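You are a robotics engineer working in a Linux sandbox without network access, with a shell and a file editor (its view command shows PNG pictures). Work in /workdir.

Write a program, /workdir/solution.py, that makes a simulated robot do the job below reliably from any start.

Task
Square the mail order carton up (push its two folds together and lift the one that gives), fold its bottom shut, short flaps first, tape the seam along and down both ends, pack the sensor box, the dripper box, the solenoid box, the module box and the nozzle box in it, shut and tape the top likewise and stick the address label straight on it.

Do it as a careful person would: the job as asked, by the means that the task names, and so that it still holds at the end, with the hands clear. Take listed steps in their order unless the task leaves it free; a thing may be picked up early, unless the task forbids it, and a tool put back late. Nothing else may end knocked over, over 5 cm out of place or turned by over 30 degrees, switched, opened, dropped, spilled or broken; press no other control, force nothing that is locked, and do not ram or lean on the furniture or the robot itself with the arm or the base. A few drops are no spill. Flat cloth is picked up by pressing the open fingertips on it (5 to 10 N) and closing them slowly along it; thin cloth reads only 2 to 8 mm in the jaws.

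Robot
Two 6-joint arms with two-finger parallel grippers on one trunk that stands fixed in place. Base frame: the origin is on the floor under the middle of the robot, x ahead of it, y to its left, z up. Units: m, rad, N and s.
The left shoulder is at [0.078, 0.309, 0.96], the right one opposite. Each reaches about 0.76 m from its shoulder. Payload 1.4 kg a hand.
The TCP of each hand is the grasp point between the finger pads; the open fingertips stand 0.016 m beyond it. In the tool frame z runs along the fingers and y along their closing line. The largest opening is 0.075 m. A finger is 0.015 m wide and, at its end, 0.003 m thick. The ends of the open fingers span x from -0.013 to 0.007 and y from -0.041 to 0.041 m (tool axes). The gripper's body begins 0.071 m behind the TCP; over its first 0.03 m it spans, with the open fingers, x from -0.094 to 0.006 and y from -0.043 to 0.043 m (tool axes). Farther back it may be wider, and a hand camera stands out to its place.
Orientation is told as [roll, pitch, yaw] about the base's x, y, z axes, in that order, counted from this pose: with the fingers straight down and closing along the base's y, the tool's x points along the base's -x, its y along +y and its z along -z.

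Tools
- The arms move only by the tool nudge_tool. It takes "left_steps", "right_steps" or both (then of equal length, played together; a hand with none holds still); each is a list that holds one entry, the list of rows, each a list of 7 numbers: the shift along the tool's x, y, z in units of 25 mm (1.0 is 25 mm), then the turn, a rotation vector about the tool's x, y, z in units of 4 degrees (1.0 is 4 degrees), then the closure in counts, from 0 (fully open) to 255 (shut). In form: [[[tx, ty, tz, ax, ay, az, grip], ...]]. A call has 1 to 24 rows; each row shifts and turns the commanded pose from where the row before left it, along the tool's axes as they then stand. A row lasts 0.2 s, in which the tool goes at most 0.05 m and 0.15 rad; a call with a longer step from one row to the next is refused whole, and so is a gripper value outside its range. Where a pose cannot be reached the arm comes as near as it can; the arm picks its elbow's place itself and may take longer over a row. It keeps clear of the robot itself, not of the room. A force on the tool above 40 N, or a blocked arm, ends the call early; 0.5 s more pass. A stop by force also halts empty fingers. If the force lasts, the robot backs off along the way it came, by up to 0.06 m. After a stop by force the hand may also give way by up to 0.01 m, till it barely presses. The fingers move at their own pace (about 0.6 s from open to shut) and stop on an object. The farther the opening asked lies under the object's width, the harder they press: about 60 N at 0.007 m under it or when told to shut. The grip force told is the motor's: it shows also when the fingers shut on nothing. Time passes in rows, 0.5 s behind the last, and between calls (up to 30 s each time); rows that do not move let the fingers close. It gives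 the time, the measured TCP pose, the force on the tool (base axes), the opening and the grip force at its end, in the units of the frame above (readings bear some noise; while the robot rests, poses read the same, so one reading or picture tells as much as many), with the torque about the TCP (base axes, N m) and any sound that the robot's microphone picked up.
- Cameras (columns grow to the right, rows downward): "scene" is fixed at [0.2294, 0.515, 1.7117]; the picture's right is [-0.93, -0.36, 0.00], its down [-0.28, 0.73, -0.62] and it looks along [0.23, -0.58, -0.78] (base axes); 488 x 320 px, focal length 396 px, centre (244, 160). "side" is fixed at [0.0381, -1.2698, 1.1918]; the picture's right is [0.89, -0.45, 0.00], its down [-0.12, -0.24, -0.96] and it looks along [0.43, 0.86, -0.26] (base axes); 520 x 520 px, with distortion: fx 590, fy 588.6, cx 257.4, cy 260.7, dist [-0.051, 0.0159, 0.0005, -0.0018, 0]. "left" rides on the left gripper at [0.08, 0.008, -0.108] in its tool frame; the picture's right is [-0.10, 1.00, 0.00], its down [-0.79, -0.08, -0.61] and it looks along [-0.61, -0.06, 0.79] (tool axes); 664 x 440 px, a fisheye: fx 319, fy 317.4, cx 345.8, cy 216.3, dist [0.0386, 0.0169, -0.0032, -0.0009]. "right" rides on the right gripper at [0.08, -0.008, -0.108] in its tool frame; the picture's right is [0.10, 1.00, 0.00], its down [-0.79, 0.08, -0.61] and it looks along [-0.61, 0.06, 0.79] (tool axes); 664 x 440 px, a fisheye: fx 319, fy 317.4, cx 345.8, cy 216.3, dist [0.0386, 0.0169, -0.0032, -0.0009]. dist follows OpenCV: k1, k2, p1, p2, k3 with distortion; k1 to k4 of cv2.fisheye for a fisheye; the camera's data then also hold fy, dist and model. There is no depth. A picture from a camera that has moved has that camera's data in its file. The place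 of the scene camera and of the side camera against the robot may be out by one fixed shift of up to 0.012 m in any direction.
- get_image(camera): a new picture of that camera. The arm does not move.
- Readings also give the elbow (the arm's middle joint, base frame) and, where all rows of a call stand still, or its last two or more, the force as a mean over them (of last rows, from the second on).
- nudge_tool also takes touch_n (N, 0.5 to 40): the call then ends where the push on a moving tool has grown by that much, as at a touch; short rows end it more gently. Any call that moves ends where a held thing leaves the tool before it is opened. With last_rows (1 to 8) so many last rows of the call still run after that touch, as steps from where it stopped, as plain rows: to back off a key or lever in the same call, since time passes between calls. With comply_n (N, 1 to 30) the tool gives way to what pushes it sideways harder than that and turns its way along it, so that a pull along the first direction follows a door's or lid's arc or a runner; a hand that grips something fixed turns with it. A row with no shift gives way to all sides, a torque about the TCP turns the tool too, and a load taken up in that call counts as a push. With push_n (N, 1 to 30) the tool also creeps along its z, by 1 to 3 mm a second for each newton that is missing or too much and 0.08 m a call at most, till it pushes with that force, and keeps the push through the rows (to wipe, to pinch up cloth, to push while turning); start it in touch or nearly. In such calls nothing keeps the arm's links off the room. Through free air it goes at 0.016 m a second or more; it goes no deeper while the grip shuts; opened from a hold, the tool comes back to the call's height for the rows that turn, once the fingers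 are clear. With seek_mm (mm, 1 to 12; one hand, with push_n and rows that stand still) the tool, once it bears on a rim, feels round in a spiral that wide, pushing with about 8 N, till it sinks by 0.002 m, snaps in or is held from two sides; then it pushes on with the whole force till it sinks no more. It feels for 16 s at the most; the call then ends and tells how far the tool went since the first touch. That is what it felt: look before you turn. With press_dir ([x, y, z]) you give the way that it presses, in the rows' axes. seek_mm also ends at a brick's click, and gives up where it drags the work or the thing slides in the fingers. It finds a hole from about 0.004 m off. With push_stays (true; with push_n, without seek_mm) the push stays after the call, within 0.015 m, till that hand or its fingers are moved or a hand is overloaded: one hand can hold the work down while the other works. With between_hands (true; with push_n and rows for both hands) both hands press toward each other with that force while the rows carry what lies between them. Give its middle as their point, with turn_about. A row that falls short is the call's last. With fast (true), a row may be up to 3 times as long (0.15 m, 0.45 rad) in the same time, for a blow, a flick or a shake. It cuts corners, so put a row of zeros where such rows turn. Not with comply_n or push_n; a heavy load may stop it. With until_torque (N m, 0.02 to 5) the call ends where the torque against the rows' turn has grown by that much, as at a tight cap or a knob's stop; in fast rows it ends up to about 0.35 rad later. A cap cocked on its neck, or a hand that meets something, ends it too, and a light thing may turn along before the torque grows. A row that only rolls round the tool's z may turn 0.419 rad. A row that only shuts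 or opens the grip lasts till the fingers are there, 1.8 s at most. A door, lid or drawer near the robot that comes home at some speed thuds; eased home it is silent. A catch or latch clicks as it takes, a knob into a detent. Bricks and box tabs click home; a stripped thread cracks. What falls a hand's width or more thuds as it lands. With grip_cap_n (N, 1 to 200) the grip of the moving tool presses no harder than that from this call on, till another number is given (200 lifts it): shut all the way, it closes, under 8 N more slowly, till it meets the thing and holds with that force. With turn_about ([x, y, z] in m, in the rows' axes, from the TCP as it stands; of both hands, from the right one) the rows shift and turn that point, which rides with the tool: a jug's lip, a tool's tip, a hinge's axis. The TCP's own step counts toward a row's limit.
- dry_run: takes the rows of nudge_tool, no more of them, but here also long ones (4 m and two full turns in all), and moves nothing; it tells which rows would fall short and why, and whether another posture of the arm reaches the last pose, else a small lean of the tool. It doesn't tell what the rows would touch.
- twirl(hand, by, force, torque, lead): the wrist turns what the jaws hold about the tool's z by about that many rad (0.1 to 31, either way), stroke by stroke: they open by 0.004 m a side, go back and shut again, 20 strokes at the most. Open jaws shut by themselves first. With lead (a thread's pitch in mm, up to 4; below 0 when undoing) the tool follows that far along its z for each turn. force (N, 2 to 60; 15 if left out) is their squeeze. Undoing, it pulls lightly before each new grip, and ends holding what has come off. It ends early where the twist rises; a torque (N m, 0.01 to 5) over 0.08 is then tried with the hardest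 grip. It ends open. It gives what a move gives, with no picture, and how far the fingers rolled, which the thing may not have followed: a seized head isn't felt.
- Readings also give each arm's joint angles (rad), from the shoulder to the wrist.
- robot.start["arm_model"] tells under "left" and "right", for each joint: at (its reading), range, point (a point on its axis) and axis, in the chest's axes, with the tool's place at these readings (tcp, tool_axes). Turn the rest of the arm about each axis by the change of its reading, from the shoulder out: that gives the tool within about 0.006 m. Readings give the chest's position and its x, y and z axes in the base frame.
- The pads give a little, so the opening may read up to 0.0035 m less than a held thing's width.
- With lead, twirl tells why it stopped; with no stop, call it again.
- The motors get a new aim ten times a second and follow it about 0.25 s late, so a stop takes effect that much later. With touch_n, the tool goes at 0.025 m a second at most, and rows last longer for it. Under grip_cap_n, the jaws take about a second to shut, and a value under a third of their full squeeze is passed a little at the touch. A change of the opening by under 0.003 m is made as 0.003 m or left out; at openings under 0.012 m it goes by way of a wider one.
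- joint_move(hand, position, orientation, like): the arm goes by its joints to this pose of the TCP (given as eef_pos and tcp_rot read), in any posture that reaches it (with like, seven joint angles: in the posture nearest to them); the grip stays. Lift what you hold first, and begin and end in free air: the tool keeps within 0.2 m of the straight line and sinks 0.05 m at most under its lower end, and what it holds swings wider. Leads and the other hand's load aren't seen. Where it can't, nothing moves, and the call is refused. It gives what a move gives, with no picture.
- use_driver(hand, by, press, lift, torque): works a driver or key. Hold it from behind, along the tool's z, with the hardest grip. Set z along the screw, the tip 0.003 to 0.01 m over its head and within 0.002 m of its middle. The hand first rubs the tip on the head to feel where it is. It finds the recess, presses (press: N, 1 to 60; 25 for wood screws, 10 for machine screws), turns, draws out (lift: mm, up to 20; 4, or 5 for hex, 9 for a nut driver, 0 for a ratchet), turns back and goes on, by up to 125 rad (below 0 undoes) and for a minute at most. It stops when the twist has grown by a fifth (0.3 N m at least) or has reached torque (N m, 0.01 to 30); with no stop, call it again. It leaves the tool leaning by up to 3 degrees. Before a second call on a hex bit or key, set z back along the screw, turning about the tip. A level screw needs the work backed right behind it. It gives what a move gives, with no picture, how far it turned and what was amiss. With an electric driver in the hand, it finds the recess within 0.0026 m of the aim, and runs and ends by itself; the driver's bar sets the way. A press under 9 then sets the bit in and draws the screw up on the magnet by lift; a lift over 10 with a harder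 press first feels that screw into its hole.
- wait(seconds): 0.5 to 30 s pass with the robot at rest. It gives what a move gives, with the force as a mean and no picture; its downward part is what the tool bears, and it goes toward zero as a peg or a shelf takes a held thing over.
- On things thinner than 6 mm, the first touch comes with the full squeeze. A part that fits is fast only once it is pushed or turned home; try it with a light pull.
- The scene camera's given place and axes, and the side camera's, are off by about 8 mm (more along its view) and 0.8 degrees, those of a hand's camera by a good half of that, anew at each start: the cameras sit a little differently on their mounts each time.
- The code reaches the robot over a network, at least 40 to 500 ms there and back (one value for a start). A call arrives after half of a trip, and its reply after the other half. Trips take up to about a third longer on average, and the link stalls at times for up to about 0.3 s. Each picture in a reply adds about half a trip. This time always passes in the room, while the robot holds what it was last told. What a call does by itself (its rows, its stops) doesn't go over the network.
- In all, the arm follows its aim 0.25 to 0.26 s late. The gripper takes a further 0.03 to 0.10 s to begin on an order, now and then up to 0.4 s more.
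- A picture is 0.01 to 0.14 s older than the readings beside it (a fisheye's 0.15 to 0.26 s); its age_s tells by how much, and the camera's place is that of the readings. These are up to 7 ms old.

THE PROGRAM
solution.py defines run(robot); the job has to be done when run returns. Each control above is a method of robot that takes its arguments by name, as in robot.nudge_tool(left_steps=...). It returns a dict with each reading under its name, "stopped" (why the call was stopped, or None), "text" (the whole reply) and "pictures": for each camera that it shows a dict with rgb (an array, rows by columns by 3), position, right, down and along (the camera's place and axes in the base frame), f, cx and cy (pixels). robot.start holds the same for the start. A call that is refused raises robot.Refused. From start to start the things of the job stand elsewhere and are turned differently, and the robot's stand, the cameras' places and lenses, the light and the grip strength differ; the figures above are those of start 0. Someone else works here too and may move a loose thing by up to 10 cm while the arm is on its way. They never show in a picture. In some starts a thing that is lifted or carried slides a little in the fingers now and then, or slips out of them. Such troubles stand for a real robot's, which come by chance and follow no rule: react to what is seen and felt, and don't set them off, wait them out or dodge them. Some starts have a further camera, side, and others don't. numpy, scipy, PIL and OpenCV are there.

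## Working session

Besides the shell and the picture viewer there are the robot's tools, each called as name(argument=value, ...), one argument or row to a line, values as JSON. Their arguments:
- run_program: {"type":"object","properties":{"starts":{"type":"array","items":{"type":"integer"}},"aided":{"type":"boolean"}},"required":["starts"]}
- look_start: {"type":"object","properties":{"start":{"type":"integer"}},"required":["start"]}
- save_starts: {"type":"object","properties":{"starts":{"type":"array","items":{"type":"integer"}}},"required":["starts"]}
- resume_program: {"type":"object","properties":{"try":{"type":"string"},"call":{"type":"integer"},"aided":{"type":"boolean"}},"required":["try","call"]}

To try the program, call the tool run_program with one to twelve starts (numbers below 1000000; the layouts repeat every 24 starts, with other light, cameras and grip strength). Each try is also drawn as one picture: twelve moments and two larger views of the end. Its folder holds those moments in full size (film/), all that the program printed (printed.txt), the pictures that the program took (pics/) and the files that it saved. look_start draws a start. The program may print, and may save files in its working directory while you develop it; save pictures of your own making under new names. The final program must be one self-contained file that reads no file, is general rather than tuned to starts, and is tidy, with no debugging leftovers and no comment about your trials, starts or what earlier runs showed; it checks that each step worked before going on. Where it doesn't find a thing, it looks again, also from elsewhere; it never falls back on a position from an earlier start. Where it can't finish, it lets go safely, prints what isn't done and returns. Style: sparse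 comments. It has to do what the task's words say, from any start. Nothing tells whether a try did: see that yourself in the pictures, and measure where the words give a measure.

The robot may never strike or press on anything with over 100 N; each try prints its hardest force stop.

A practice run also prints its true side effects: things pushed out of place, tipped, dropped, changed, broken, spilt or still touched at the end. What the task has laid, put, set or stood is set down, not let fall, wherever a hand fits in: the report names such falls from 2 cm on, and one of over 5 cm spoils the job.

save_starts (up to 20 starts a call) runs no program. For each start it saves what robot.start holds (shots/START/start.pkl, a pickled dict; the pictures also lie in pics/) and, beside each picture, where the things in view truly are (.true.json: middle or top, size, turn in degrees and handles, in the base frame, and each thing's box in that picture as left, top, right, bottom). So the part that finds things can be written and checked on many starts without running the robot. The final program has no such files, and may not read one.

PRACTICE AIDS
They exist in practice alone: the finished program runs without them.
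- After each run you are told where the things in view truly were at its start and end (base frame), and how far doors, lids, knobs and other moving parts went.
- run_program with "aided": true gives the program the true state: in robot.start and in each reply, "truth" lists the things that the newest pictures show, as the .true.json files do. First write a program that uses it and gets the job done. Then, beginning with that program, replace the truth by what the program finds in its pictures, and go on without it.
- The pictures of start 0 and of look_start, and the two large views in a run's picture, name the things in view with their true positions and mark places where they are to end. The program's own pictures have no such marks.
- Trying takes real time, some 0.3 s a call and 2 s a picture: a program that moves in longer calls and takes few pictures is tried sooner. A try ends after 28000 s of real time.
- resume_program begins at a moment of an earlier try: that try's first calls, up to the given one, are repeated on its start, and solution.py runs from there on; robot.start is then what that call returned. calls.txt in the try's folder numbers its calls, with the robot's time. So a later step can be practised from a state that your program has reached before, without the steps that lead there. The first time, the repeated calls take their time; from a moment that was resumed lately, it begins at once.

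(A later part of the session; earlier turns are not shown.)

View /workdir/runs/088_start7/film.png

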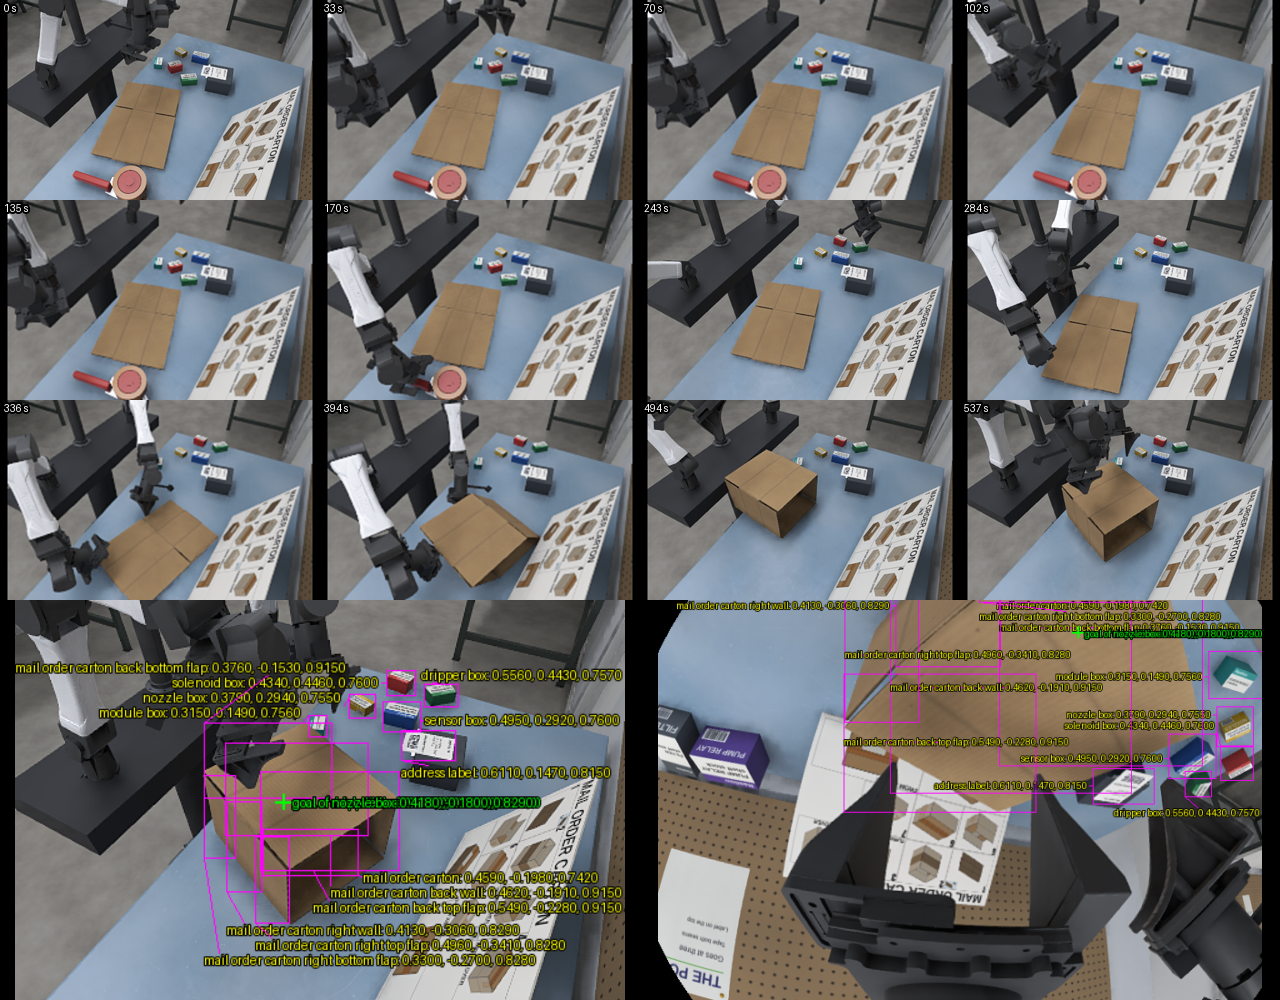

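```bash
cd /workdir && grep -n "def play" -A44 src/arm.py | grep -v "#dev"; grep -n "def find_thing" -B58 -A8 src/see.py | grep -v "#dev" | sed 's/^[0-9]*[-:]//' | head -120
```

```text
205:    def play(self, paths, hold=1, grips=None):
206-        """Plays joint paths of equal length, one entry a row."""
207-        aims = {arm: np.vstack([arm.q_cmd, arm.commands(qs)]) for arm, qs in paths.items()}
208-        count = len(next(iter(aims.values())))
209-        parts = np.ones(count - 1)
210-        for arm, qs in aims.items():
211-            T = fk(arm.hand, qs)
212-            D = inv(T[:-1]) @ T[1:]
213-            parts = np.maximum(parts, np.ceil(np.maximum(norm(D[:, :3, 3]) / 0.044, norm(logr(D[:, :3, :3])) / 0.13)))
214-        at = np.r_[np.concatenate([i + np.arange(n) / n for i, n in enumerate(parts)]), [count - 1] * (hold + 1)]
215-        rows = {}
216-        for arm, qs in aims.items():
217-            aims[arm] = np.array([np.interp(at, np.arange(count), joint) for joint in qs.T]).T
218-            T = fk(arm.hand, aims[arm])
219-            D = inv(T[:-1]) @ T[1:]
220-            rows[arm] = np.c_[D[:, :3, 3] / 0.025, logr(D[:, :3, :3]) / (4 * D2R), np.full(len(D), arm.grip)]
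221-            if grips and arm in grips:
222-                rows[arm][-hold - 2:, 6] = arm.grip = closure(grips[arm])
223-        for k in range(0, len(at) - 1, 24):
224-            reply = self.read(self.link.nudge_tool(**{a.hand + "_steps": [rows[a][k:k + 24].tolist()] for a in rows}))
225-            for arm in rows:
226-                arm.q_cmd = aims[arm][k + 1:k + 25][-1]
227-            if reply["stopped"] or "short" in reply["text"]:
229-                for arm in self.arms:
230-                    self.sync(arm)
231-                raise Failed("a move was stopped")
232-
233-    def follow(self, ways, speed=0.12, hold=1, grips=None):
234-        """Moves through tool poses on straight lines; two hands go through their lists in step."""
235-        ways = {arm: [arm.goal, *np.reshape(w, (-1, 4, 4))] for arm, w in ways.items()}
236-        poses = {arm: [] for arm in ways}
237-        for i in range(1, max(len(w) for w in ways.values())):
238-            legs = {arm: (w[min(i, len(w)) - 1], w[min(i, len(w) - 1)]) for arm, w in ways.items()}
239-            n = max(1, *(math.ceil(max(d, a / 4) / speed / 0.2 - 0.1) for d, a in (apart(*g) for g in legs.values())))
240-            for arm, (A, B) in legs.items():
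241-                poses[arm] += [between(A, B, (k + 1) / n) for k in range(n)]
242-        paths = {}
243-        for arm, w in poses.items():
244-            paths[arm], margin = arm.solve(np.array(w))
245-            if margin.min() < -0.2:
246-                raise Failed("a pose is out of the %s arm's reach" % arm.hand)
248-        for arm, w in ways.items():
249-            arm.goal = w[-1]
        x, _, share = fit(shots, lambda x: T @ planar(x) @ poses, halves, (0.008, 0.008, 0.15), among(*colours), spans, step=0.005)
        T = T @ planar(x)
        if guess is not None and np.all(np.array(apart(T, guess)) < [0.015, 0.15]):
            return T, halves[0], 1.2 * share
        sight = max(np.mean(shot.kinds(shot.project(apply(T, points))) != KINDS.index("hidden"))
                    * min(1, shot.f[0] / norm(T[:3, 3] - shot.T[:3, 3]) / 600) ** 0.5 for shot in shots)
        return T, halves[0], share * min(1, sight / 0.85) ** 2

    starts = [pose(high * EZ) @ planar(x) for x, _ in scan(shots, points, gains, lambda X: pose(high * EZ) @ planar(X), axes, 4)]
    return surest(settled(T) for T in starts + ([] if guess is None or abs(guess[2, 3] - high) > 0.001 else [guess]))


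def area(centre, reach, step):
    return [around(c, r, step) for c, r in zip(centre, np.broadcast_to(reach, 2))]


def find_box(shots, name, centre, reach, guess=None, floor=TABLE):
    """Finds a box by its colour, on its bottom or, failing that, on a side or an end."""
    colour, size = BOXES[name]
    lump = face_points([np.eye(4)], [0.4 * np.array(size)], 33)
    spot, amount = scan(shots, lump, worth(0, table=0, **{colour: 1}), lambda X: pose(np.c_[X, np.full(len(X), floor + 0.02)]),
                        area(centre, reach, 0.015))[0]
    gains, finds = worth(-0.4, white=0.35, grey=0.2, **{colour: 0.5}), []
    for order in ((0, 1, 2), (0, 2, 1), (1, 2, 0)):
        half = np.take(size, order) / 2
        T, _, share = find(shots, [(np.eye(4), half)], (colour, "white"), face_points([np.eye(4)], [half], 100), gains, floor + half[2],
                           [*area(spot, 0.04, 0.008), np.arange(12) * math.pi / 12], guess, (0.012, 0.007, 0.004, 0.003))
        finds.append((T, half, share * (amount > 0.08) - 0.1 * bool(finds)))
        if share > 0.75:
            break
    return surest(finds)


def find_gun(shots, centre, reach, guess=None):
    middle, radius = HUB
    ring = rz(np.arange(12) * math.pi / 6)[..., 0]
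    hub = [(pose(middle, rz(k * math.pi / 6)), radius * np.array([0.975, 0.26, 0.03])) for k in range(6)]
    red = np.vstack([middle + 0.8 * radius * ring, face_points(*zip(HANDLE), 30)])
    gains = np.array([worth(red=1)] * len(red) + [worth(tape=1, card=0.7)] * len(ring))
    return find(shots, [HANDLE, *hub], ("red",), np.vstack([red, middle + 0.047 * ring]), gains, GUN_HIGH,
                [*area(centre, reach, 0.02), around(0, 3, 0.2)], guess)


def find_feeder(shots, centre, reach, guess=None):
    half = np.r_[LABEL, 0.0002]
    sheet, sides = face_points([np.eye(4)], [half], 50), face_points(*zip(FEEDER), 90)
    sides = sides[(sides[:, 2] < -0.04) & (sides[:, 0] > 0)]
    gains = np.array([worth(white=0.6, grey=0.3, dark=-0.3)] * len(sheet) + [worth(-0.5, dark=0.6, table=-0.7)] * len(sides))
    return find(shots, [(np.eye(4), half)], ("white",), np.vstack([sheet, sides]), gains, LABEL_HIGH,
                [*area(centre, reach, 0.02), around(0, 1.2, 0.2)], guess)


def find_board(shots, centre, reach, guess=None):
    points = face_points(*zip(BOARD), 120)
    return find(shots, [BOARD], ("white",), points, worth(white=1, grey=0), TABLE,
                [*area(centre, reach, 0.03), around(0, 0.6, 0.15)], guess, (0.02, 0.01, 0.006))


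def find_thing(shots, name, *where):
    if name in BOXES:
        return find_box(shots, name, *where)
    return {"gun": find_gun, "feeder": find_feeder, "board": find_board}[name](shots, *where)


def find_edge(shots, points, way, places):
    """Where the table begins, going one way from these points."""
    probe = np.vstack([points + off * way for off in (0.005, 0.015, 0.025, -0.005, -0.015, -0.025)])
```

```bash
cd /workdir && sed -n '/def box_grasps/,/def packing_grasp/p' src/job.py | grep -v "#dev"; sed -n '/^def find_box/,/^def /p' src/see.py | head -30; sed -n '/^def scan/,/^def /p;/^def fit/,/^def /p' src/see.py
```

```text
    def box_grasps(self, name):
        """Tool poses in a box's frame that take it from above, and what each costs."""
        half = self.things[name][1]
        turns = np.arange(4) if half[0] < 0.033 else np.array([0, 2])
        tilt, turn, along = grid(np.arange(-55, 56, 5) * D2R, turns, (-0.022, -0.011, 0, 0.011, 0.022))
        spot = np.c_[along, 0 * along, 0 * along + max(0.023 - half[2], half[2] - 0.014)]
        G = pose(np.zeros(3), rz(turn * math.pi / 2)) @ pose(spot, aimed(0, tilt))
        keep = np.abs(along) < half[turn.astype(int) % 2] - 0.007
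        return G[keep], (0.2 * np.abs(tilt) + 15 * np.abs(along) + 0.5 * (turn % 2))[keep]

    def box_balls(self, name, grasp):
        half = self.things[name][1]
        size = 0.7 * half[2]
        centres = grid((-1, 0, 1), (-1, 1), (-1, 1)).T * (half - 0.8 * size)
        return np.c_[apply(inv(grasp), centres), np.full(len(centres), size)]

    def rate_grasps(self, arm, name, T, carton=None):
        """Scores tool poses at which the open hand comes down on a box."""
        table, *rest = self.fixed((name,))
        ways = pose([[0, 0, 0], [0, 0, 0.04]]) @ T.reshape(-1, 1, 4, 4)
        score = self.rate(arm, ways, rest + (carton or self.carton).boxes(), [table], 0.075, False, keep=2500)
        return score.reshape(T.shape[:-2])

    def take_box(self, arm, name, P, grasp):
        T = P @ grasp
        self.approach(arm, [pose(0.045 * EZ) @ T, T], 0.075)
        T = self.glance(arm, name) @ T
        self.follow({arm: [pose(0.04 * EZ) @ T, T]}, 0.06)
        self.jaws({arm: 0}, grip_cap_n=14)
        if arm.gap < 0.02:
            self.doubtful.add(name)
            raise Failed("the fingers have missed the %s box" % name)
        if arm.gap > 2 * self.things[name][1][int(abs(grasp[1, 1]) > 0.5)] + 0.002:
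            grasp = inv(self.things[name][0]) @ T
        arm.holds, arm.held, self.grasp = name, self.box_balls(name, grasp), grasp
        self.follow({arm: pose(0.045 * EZ) @ T}, 0.08)

    def slot_grasps(self, name, carton):
        """The grasps with which the left hand can set a box into its slot, and what each costs."""
        G, cost = self.box_grasps(name)
        F, T = floor_frame(carton), self.slot(name, carton) @ G
        gap = 2 * self.things[name][1][1] + 0.006
        score = self.rate(self.left, np.stack([over_slot(F, T), T], 1), end_walls(F), (), gap, False) - 9 * (np.abs(G[:, 1, 1]) < 0.5)
        keep = score > min(0.5, score.max() - 0.15)
        return G[keep], cost[keep] - score[keep]

    def slot(self, name, carton):
        along, row, under = SLOTS[name]
        return floor_frame(carton) @ pose([along, row, self.things[name][1][2] + (2 * self.things[under][1][2] if under else 0)])

    def free_spots(self, name):
        """Places on the table for a box, and what each is worth: most where it is out of the way and ready to be packed."""
        L, half = self.left, self.things[name][1]
        x, y, twist = grid(np.arange(self.edge + 0.045, 0.68, 0.025), np.arange(-0.1, self.rims[1] - 0.04, 0.025), (-0.5, 0, 0.5))
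        spots = pose(np.c_[x, y, 0 * x + TABLE + half[2]], rz(np.arctan2(y - L.base[1], x - L.base[0]) + twist))
        rim = grid((-1, 0, 1), (-1, 0, 1), (0,)).T * half @ np.swapaxes(spots[:, :3, :3], 1, 2) + spots[:, None, :3, 3]
        room = box_distance(rim, self.everything((name, "table"))).min(-1)
        aside = box_distance(rim, self.work_zone()).min(-1) > 0.02
        keep = (room > 0.022) & (norm(spots[:, :3, 3] - self.things[name][0][:3, 3]) > 0.02)
        if not keep.any():
            raise Failed("there is no free spot for the %s box" % name)
        spots, packing = spots[keep], standing(PACKING)
        G, cost = self.slot_grasps(name, packing)
        ready = self.rate_grasps(L, name, spots[:, None] @ G[np.argsort(cost)[:4]], packing).max(1)
        worth = np.maximum(ready, -1) + (2 * aside + 8 * np.minimum(room, 0.045) + 0.5 * y)[keep]
        worth -= 8 * np.maximum(norm(spots[:, :2, 3] - L.base[:2]) - 0.55, 0)
        return np.vstack([spots, spots @ pose(np.zeros(3), rz(math.pi))]), np.tile(worth, 2)

    def restage(self, name):
        """Moves a box to a better spot; a hand that can't stand square to it takes it askew."""
        P, half = self.things[name]
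        spots, worth = self.free_spots(name)
        G, cost = self.box_grasps(name)
        twist, side = grid((0, -0.35, 0.35), (0, -0.2, 0.2, -0.38, 0.38))
        askew = P @ pose(np.outer(0.02 * np.abs(side), EZ), rz(twist) @ rx(side))
        cost = cost + np.outer(2.5 * np.abs(twist) + 4 * np.abs(side), 1 + 9 * (np.abs(G[:, 1, 1]) < 0.5))
        plans = []
        for arm in self.arms:
            picks = self.rate_grasps(arm, name, askew[:, None] @ G)
            totals = 2 * picks - cost
            some = np.argsort(-totals.max(0))[:20]
            skew = totals.argmax(0)[some]
            best = np.argsort(30 * np.maximum(norm(spots[:, :2, 3] - arm.base[:2]) - 0.62, 0) - worth)[:120]
            score = np.minimum(self.rate_grasps(arm, name, spots[best, None] @ G[some]), picks[skew, some])
            total = score + totals[skew, some] + worth[best, None] - 9 * (score < 0)
            i, j = np.unravel_index(total.argmax(), total.shape)
            plans.append((total[i, j], score[i, j], arm, askew[skew[j]], G[some[j]]))
        _, score, arm, taken, grasp = max(plans, key=lambda plan: plan[0])
        if score > -0.3:
            self.take_box(arm, name, taken, grasp)
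            self.set_down(arm)

    def set_down(self, arm):
        name, grasp = arm.holds, self.grasp
        spots, worth = self.free_spots(name)
        score = self.rate_grasps(arm, name, spots @ grasp)
        spot = spots[np.argmax(score + worth - 9 * (score < 0) + 9 * np.minimum(score, 0))]
        self.approach(arm, [pose(0.04 * EZ) @ spot @ grasp, spot @ grasp], within=0.004)
        self.follow({arm: pose(-0.002 * EZ) @ spot @ grasp}, 0.05)
        self.jaws({arm: 0.075})
        arm.release()
        self.things[name] = spot, self.things[name][1]
        self.follow({arm: pose(0.05 * EZ) @ arm.goal}, 0.1)
        self.seek(name, self.shoot(arm, "scene"))

    def packing_grasp(self, name, carton):
def find_box(shots, name, centre, reach, guess=None, floor=TABLE):
    """Finds a box by its colour, on its bottom or, failing that, on a side or an end."""
    colour, size = BOXES[name]
    lump = face_points([np.eye(4)], [0.4 * np.array(size)], 33)
    spot, amount = scan(shots, lump, worth(0, table=0, **{colour: 1}), lambda X: pose(np.c_[X, np.full(len(X), floor + 0.02)]),
                        area(centre, reach, 0.015))[0]
    gains, finds = worth(-0.4, white=0.35, grey=0.2, **{colour: 0.5}), []
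    for order in ((0, 1, 2), (0, 2, 1), (1, 2, 0)):
        half = np.take(size, order) / 2
        T, _, share = find(shots, [(np.eye(4), half)], (colour, "white"), face_points([np.eye(4)], [half], 100), gains, floor + half[2],
                           [*area(spot, 0.04, 0.008), np.arange(12) * math.pi / 12], guess, (0.012, 0.007, 0.004, 0.003))
        finds.append((T, half, share * (amount > 0.08) - 0.1 * bool(finds)))
        if share > 0.75:
            break
    return surest(finds)


def find_gun(shots, centre, reach, guess=None):
def scan(shots, points, gains, make, axes, count=1):
    """Searches a grid for poses at which the points fall well on their colours; gives the best few with their scores."""
    gains = np.broadcast_to(gains, (len(points), len(KINDS)))

    def score(X):
        T = make(X)
        P = points @ np.swapaxes(T[:, :3, :3], 1, 2) + T[:, None, :3, 3]
        return sum(gains[np.arange(len(points)), shot.kinds(shot.project(P))].mean(1) for shot in shots)

    cells, step = grid(*axes).T, np.array([axis[1] - axis[0] for axis in axes])
    moves, scores, found = grid(*[(-1, 0, 1)] * len(axes)).T * step, score(cells), []
    for _ in range(count):
        X = cells[np.argsort(-scores)[:12]]
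        for level in (2, 4):
            X = np.unique((X[:, None] + moves / level).reshape(-1, len(axes)), axis=0)
            rated = score(X)
            X = X[np.argsort(-rated)[:12]]
        found.append((X[0], rated.max()))
        scores[np.all(np.abs(cells - X[0]) < 2.1 * step, 1)] = -np.inf
    return found


def fit(shots, shape, halves, sigma, inside, spans, x=None, inner=False, step=0.008):
def fit(shots, shape, halves, sigma, inside, spans, x=None, inner=False, step=0.008):
    """Fits the parameters of boxes to the edges in the shots; gives them, their information and the share of the outline found."""
    idx, pts, dirs = edge_samples(halves, step)
    prior = np.diag(np.asarray(sigma, float) ** -2)
    x = np.zeros(len(sigma)) if x is None else x
    for span in spans:
        poses = np.array([shape(x + 1e-4 * e) for e in np.eye(len(x) + 1, len(x), -1)])
        points, ahead = place(poses, idx, pts), place(poses[0], idx, pts + 0.002 * dirs)
        rows = []
        for shot in shots:
            uv, normal, far, seen = in_view(shot, points[0], ahead, poses[0], halves)
            k = np.flatnonzero(seen)
            if len(k) > 3:
                rays = shot.rays(uv[k] + normal[k] * np.array([0.1, 2.5, -0.1, -2.5])[:, None, None]).reshape(-1, 3)
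                plus, minus = np.isfinite(hit_depth(shot.T[:3, 3], rays, poses[0], halves)).reshape(2, 2, -1).any(1)
                normal[k[plus]] *= -1
                k, rim = k[inner | (plus != minus)], (plus != minus)[inner | (plus != minus)]
            if len(k) > 3:
                reach = np.maximum(span * shot.f[0] / far[k], 2.5)
                slopes = ((shot.project(points[1:, k]) - uv[k]) * normal[k]).sum(-1).T / 1e-4
                rows.append((slopes, reach, rim, *shot.edges(uv[k], normal[k], reach, inside, rim)))
        if not rows:
            return x, prior, 0.0
        J, reach, rim, offset, strength, open_view = (np.concatenate(column) for column in zip(*rows))
        dx = np.zeros(len(x))
        for share in (0.6, 0.4, 0.25, 0.25):
            scale = np.maximum(share * reach, 0.8)
            weight = strength * np.where(rim, 1, 0.4) / (scale ** 2 + (offset - J @ dx) ** 2) / (1 + ((offset - J @ dx) / scale) ** 2 / 4)
            info = (J.T * weight) @ J / 4 + prior
            dx = np.linalg.solve(info, J.T @ (weight * offset) / 4 - prior @ x)
        x = x + dx
    found = (strength > 0.3) & (np.abs(offset - J @ dx) < 0.6 * reach)
    return x, info, (found & rim & open_view).sum() / ((rim & open_view).sum() + 6)


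def planar(x):
```

```bash
cd /workdir && wc -l src/*.py && cat mk.sh && grep -n "def " src/job.py
```

```text
    78 src/aid.py
   410 src/arm.py
    93 src/base.py
    52 src/cam.py
    82 src/carton.py
    96 src/dev.py
   308 src/eyes.py
  1133 src/job.py
    68 src/kin.py
   352 src/see.py
  2672 total
#!/bin/bash
cd /workdir; cat src/base.py src/kin.py src/cam.py src/carton.py src/see.py src/arm.py src/eyes.py src/aid.py src/job.py src/dev.py $1 > solution.py; python3 -c "import solution"
18:def on_table(place):
22:def standing(place):
28:def floor_frame(carton):
34:def end_walls(F):
38:def over_slot(F, T):
44:def arc(length, turn):
48:def gun_grasp(tilt, flip):
57:    def __init__(self, link):
65:    def taped(self):
68:    def flat_plan(self):
92:    def push_flat(self, contacts, normal, moves):
113:    def place_flat(self, side, ahead, turn):
122:    def pin_way(self, c):
136:    def pin_layer(self, way):
149:    def fold_way(self, c, angles, gap, partner):
164:    def square(self):
202:    def pinch(self, arm, force):
206:    def carry_way(self, flaps, choices):
226:    def carry(self, arm, way, load=None):
245:    def slide(self, start, target, flaps):
253:    def slide_carton(self, target):
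258:    def tumble(self, start, turn, target):
267:    def stand_up(self, end, place):
279:    def tip_way(self, arm, tips, normals, states, touched, partner, what):
287:    def flap_way(self, arm, wall, states, offs, partner, along):
294:    def by_side(self, walls):
297:    def crease_way(self, wall, holder=None):
320:    def break_crease(self, wall, holder=None):
349:    def press_flaps(self, walls, lasts, force, aside=0.0):
373:    def let_go(self, ways):
378:    def shut_short_flaps(self):
384:    def latch_short_flaps(self):
395:    def shut_long_flaps(self):
401:    def reach_both(self, goals, gap=None):
408:    def foot_frame(self):
413:    def carton_place(self):
417:    def wall_way(self, arm, frames, high, offs, what):
435:    def herd(self, start, target):
455:    def lay_down(self):
484:    def gun_ways(self, gun, grasp):
488:    def rate_gun(self, guns, cost):
496:    def gun_picks(self):
502:    def take_gun(self, gun, grasp):
516:    def hold_gun(self, grasp):
522:    def check_gun(self):
534:    def put_gun(self, gun):
546:    def move_gun(self, spots, cost):
558:    def gun_is_ready(self):
562:    def stage_gun(self):
578:    def return_gun(self):
584:    def seam_frame(self):
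590:    def rolling(self, S, along, up, tilt):
596:    def press_top(self, options, gap, partner, cost, force=20, check=False):
620:    def brace(self, partner, force=20):
628:    def lift_off(self, arm, height=0.06):
632:    def roller(self, S):
635:    def roll(self, S, along, up, tilt, push=(0, 0), speed=0.04):
645:    def start_tape(self, S):
674:    def end_tape(self, S):
699:    def can_tape(self):
704:    def tape_shows(self):
717:    def tape(self):
739:    def box_grasps(self, name):
749:    def box_balls(self, name, grasp):
755:    def rate_grasps(self, arm, name, T, carton=None):
762:    def take_box(self, arm, name, P, grasp):
777:    def slot_grasps(self, name, carton):
786:    def slot(self, name, carton):
790:    def free_spots(self, name):
808:    def restage(self, name):
833:    def set_down(self, arm):
848:    def packing_grasp(self, name, carton):
855:    def in_the_way(self, name):
860:    def work_zone(self):
865:    def clear_work_zone(self):
873:    def slot_way(self, name, grasp):
889:    def pack_box(self, name):
914:    def label_spot(self):
918:    def label_way(self, spot, grasp):
924:    def label_pick(self, place):
939:    def take_label(self):
959:    def stick_label(self):
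988:    def clear_of(self, arm, way):
993:    def approach(self, arm, way, gap=None, within=0.003):
998:    def back_off(self, arm):
1020:    def recover(self):
1039:    def stands_at(self, place, slack=1):
1042:    def opening_step(self):
1052:    def closing_step(self, end):
1069:    def next_step(self):
1106:    def attempt(self, words, method, *arguments):
1115:    def work(self):
```

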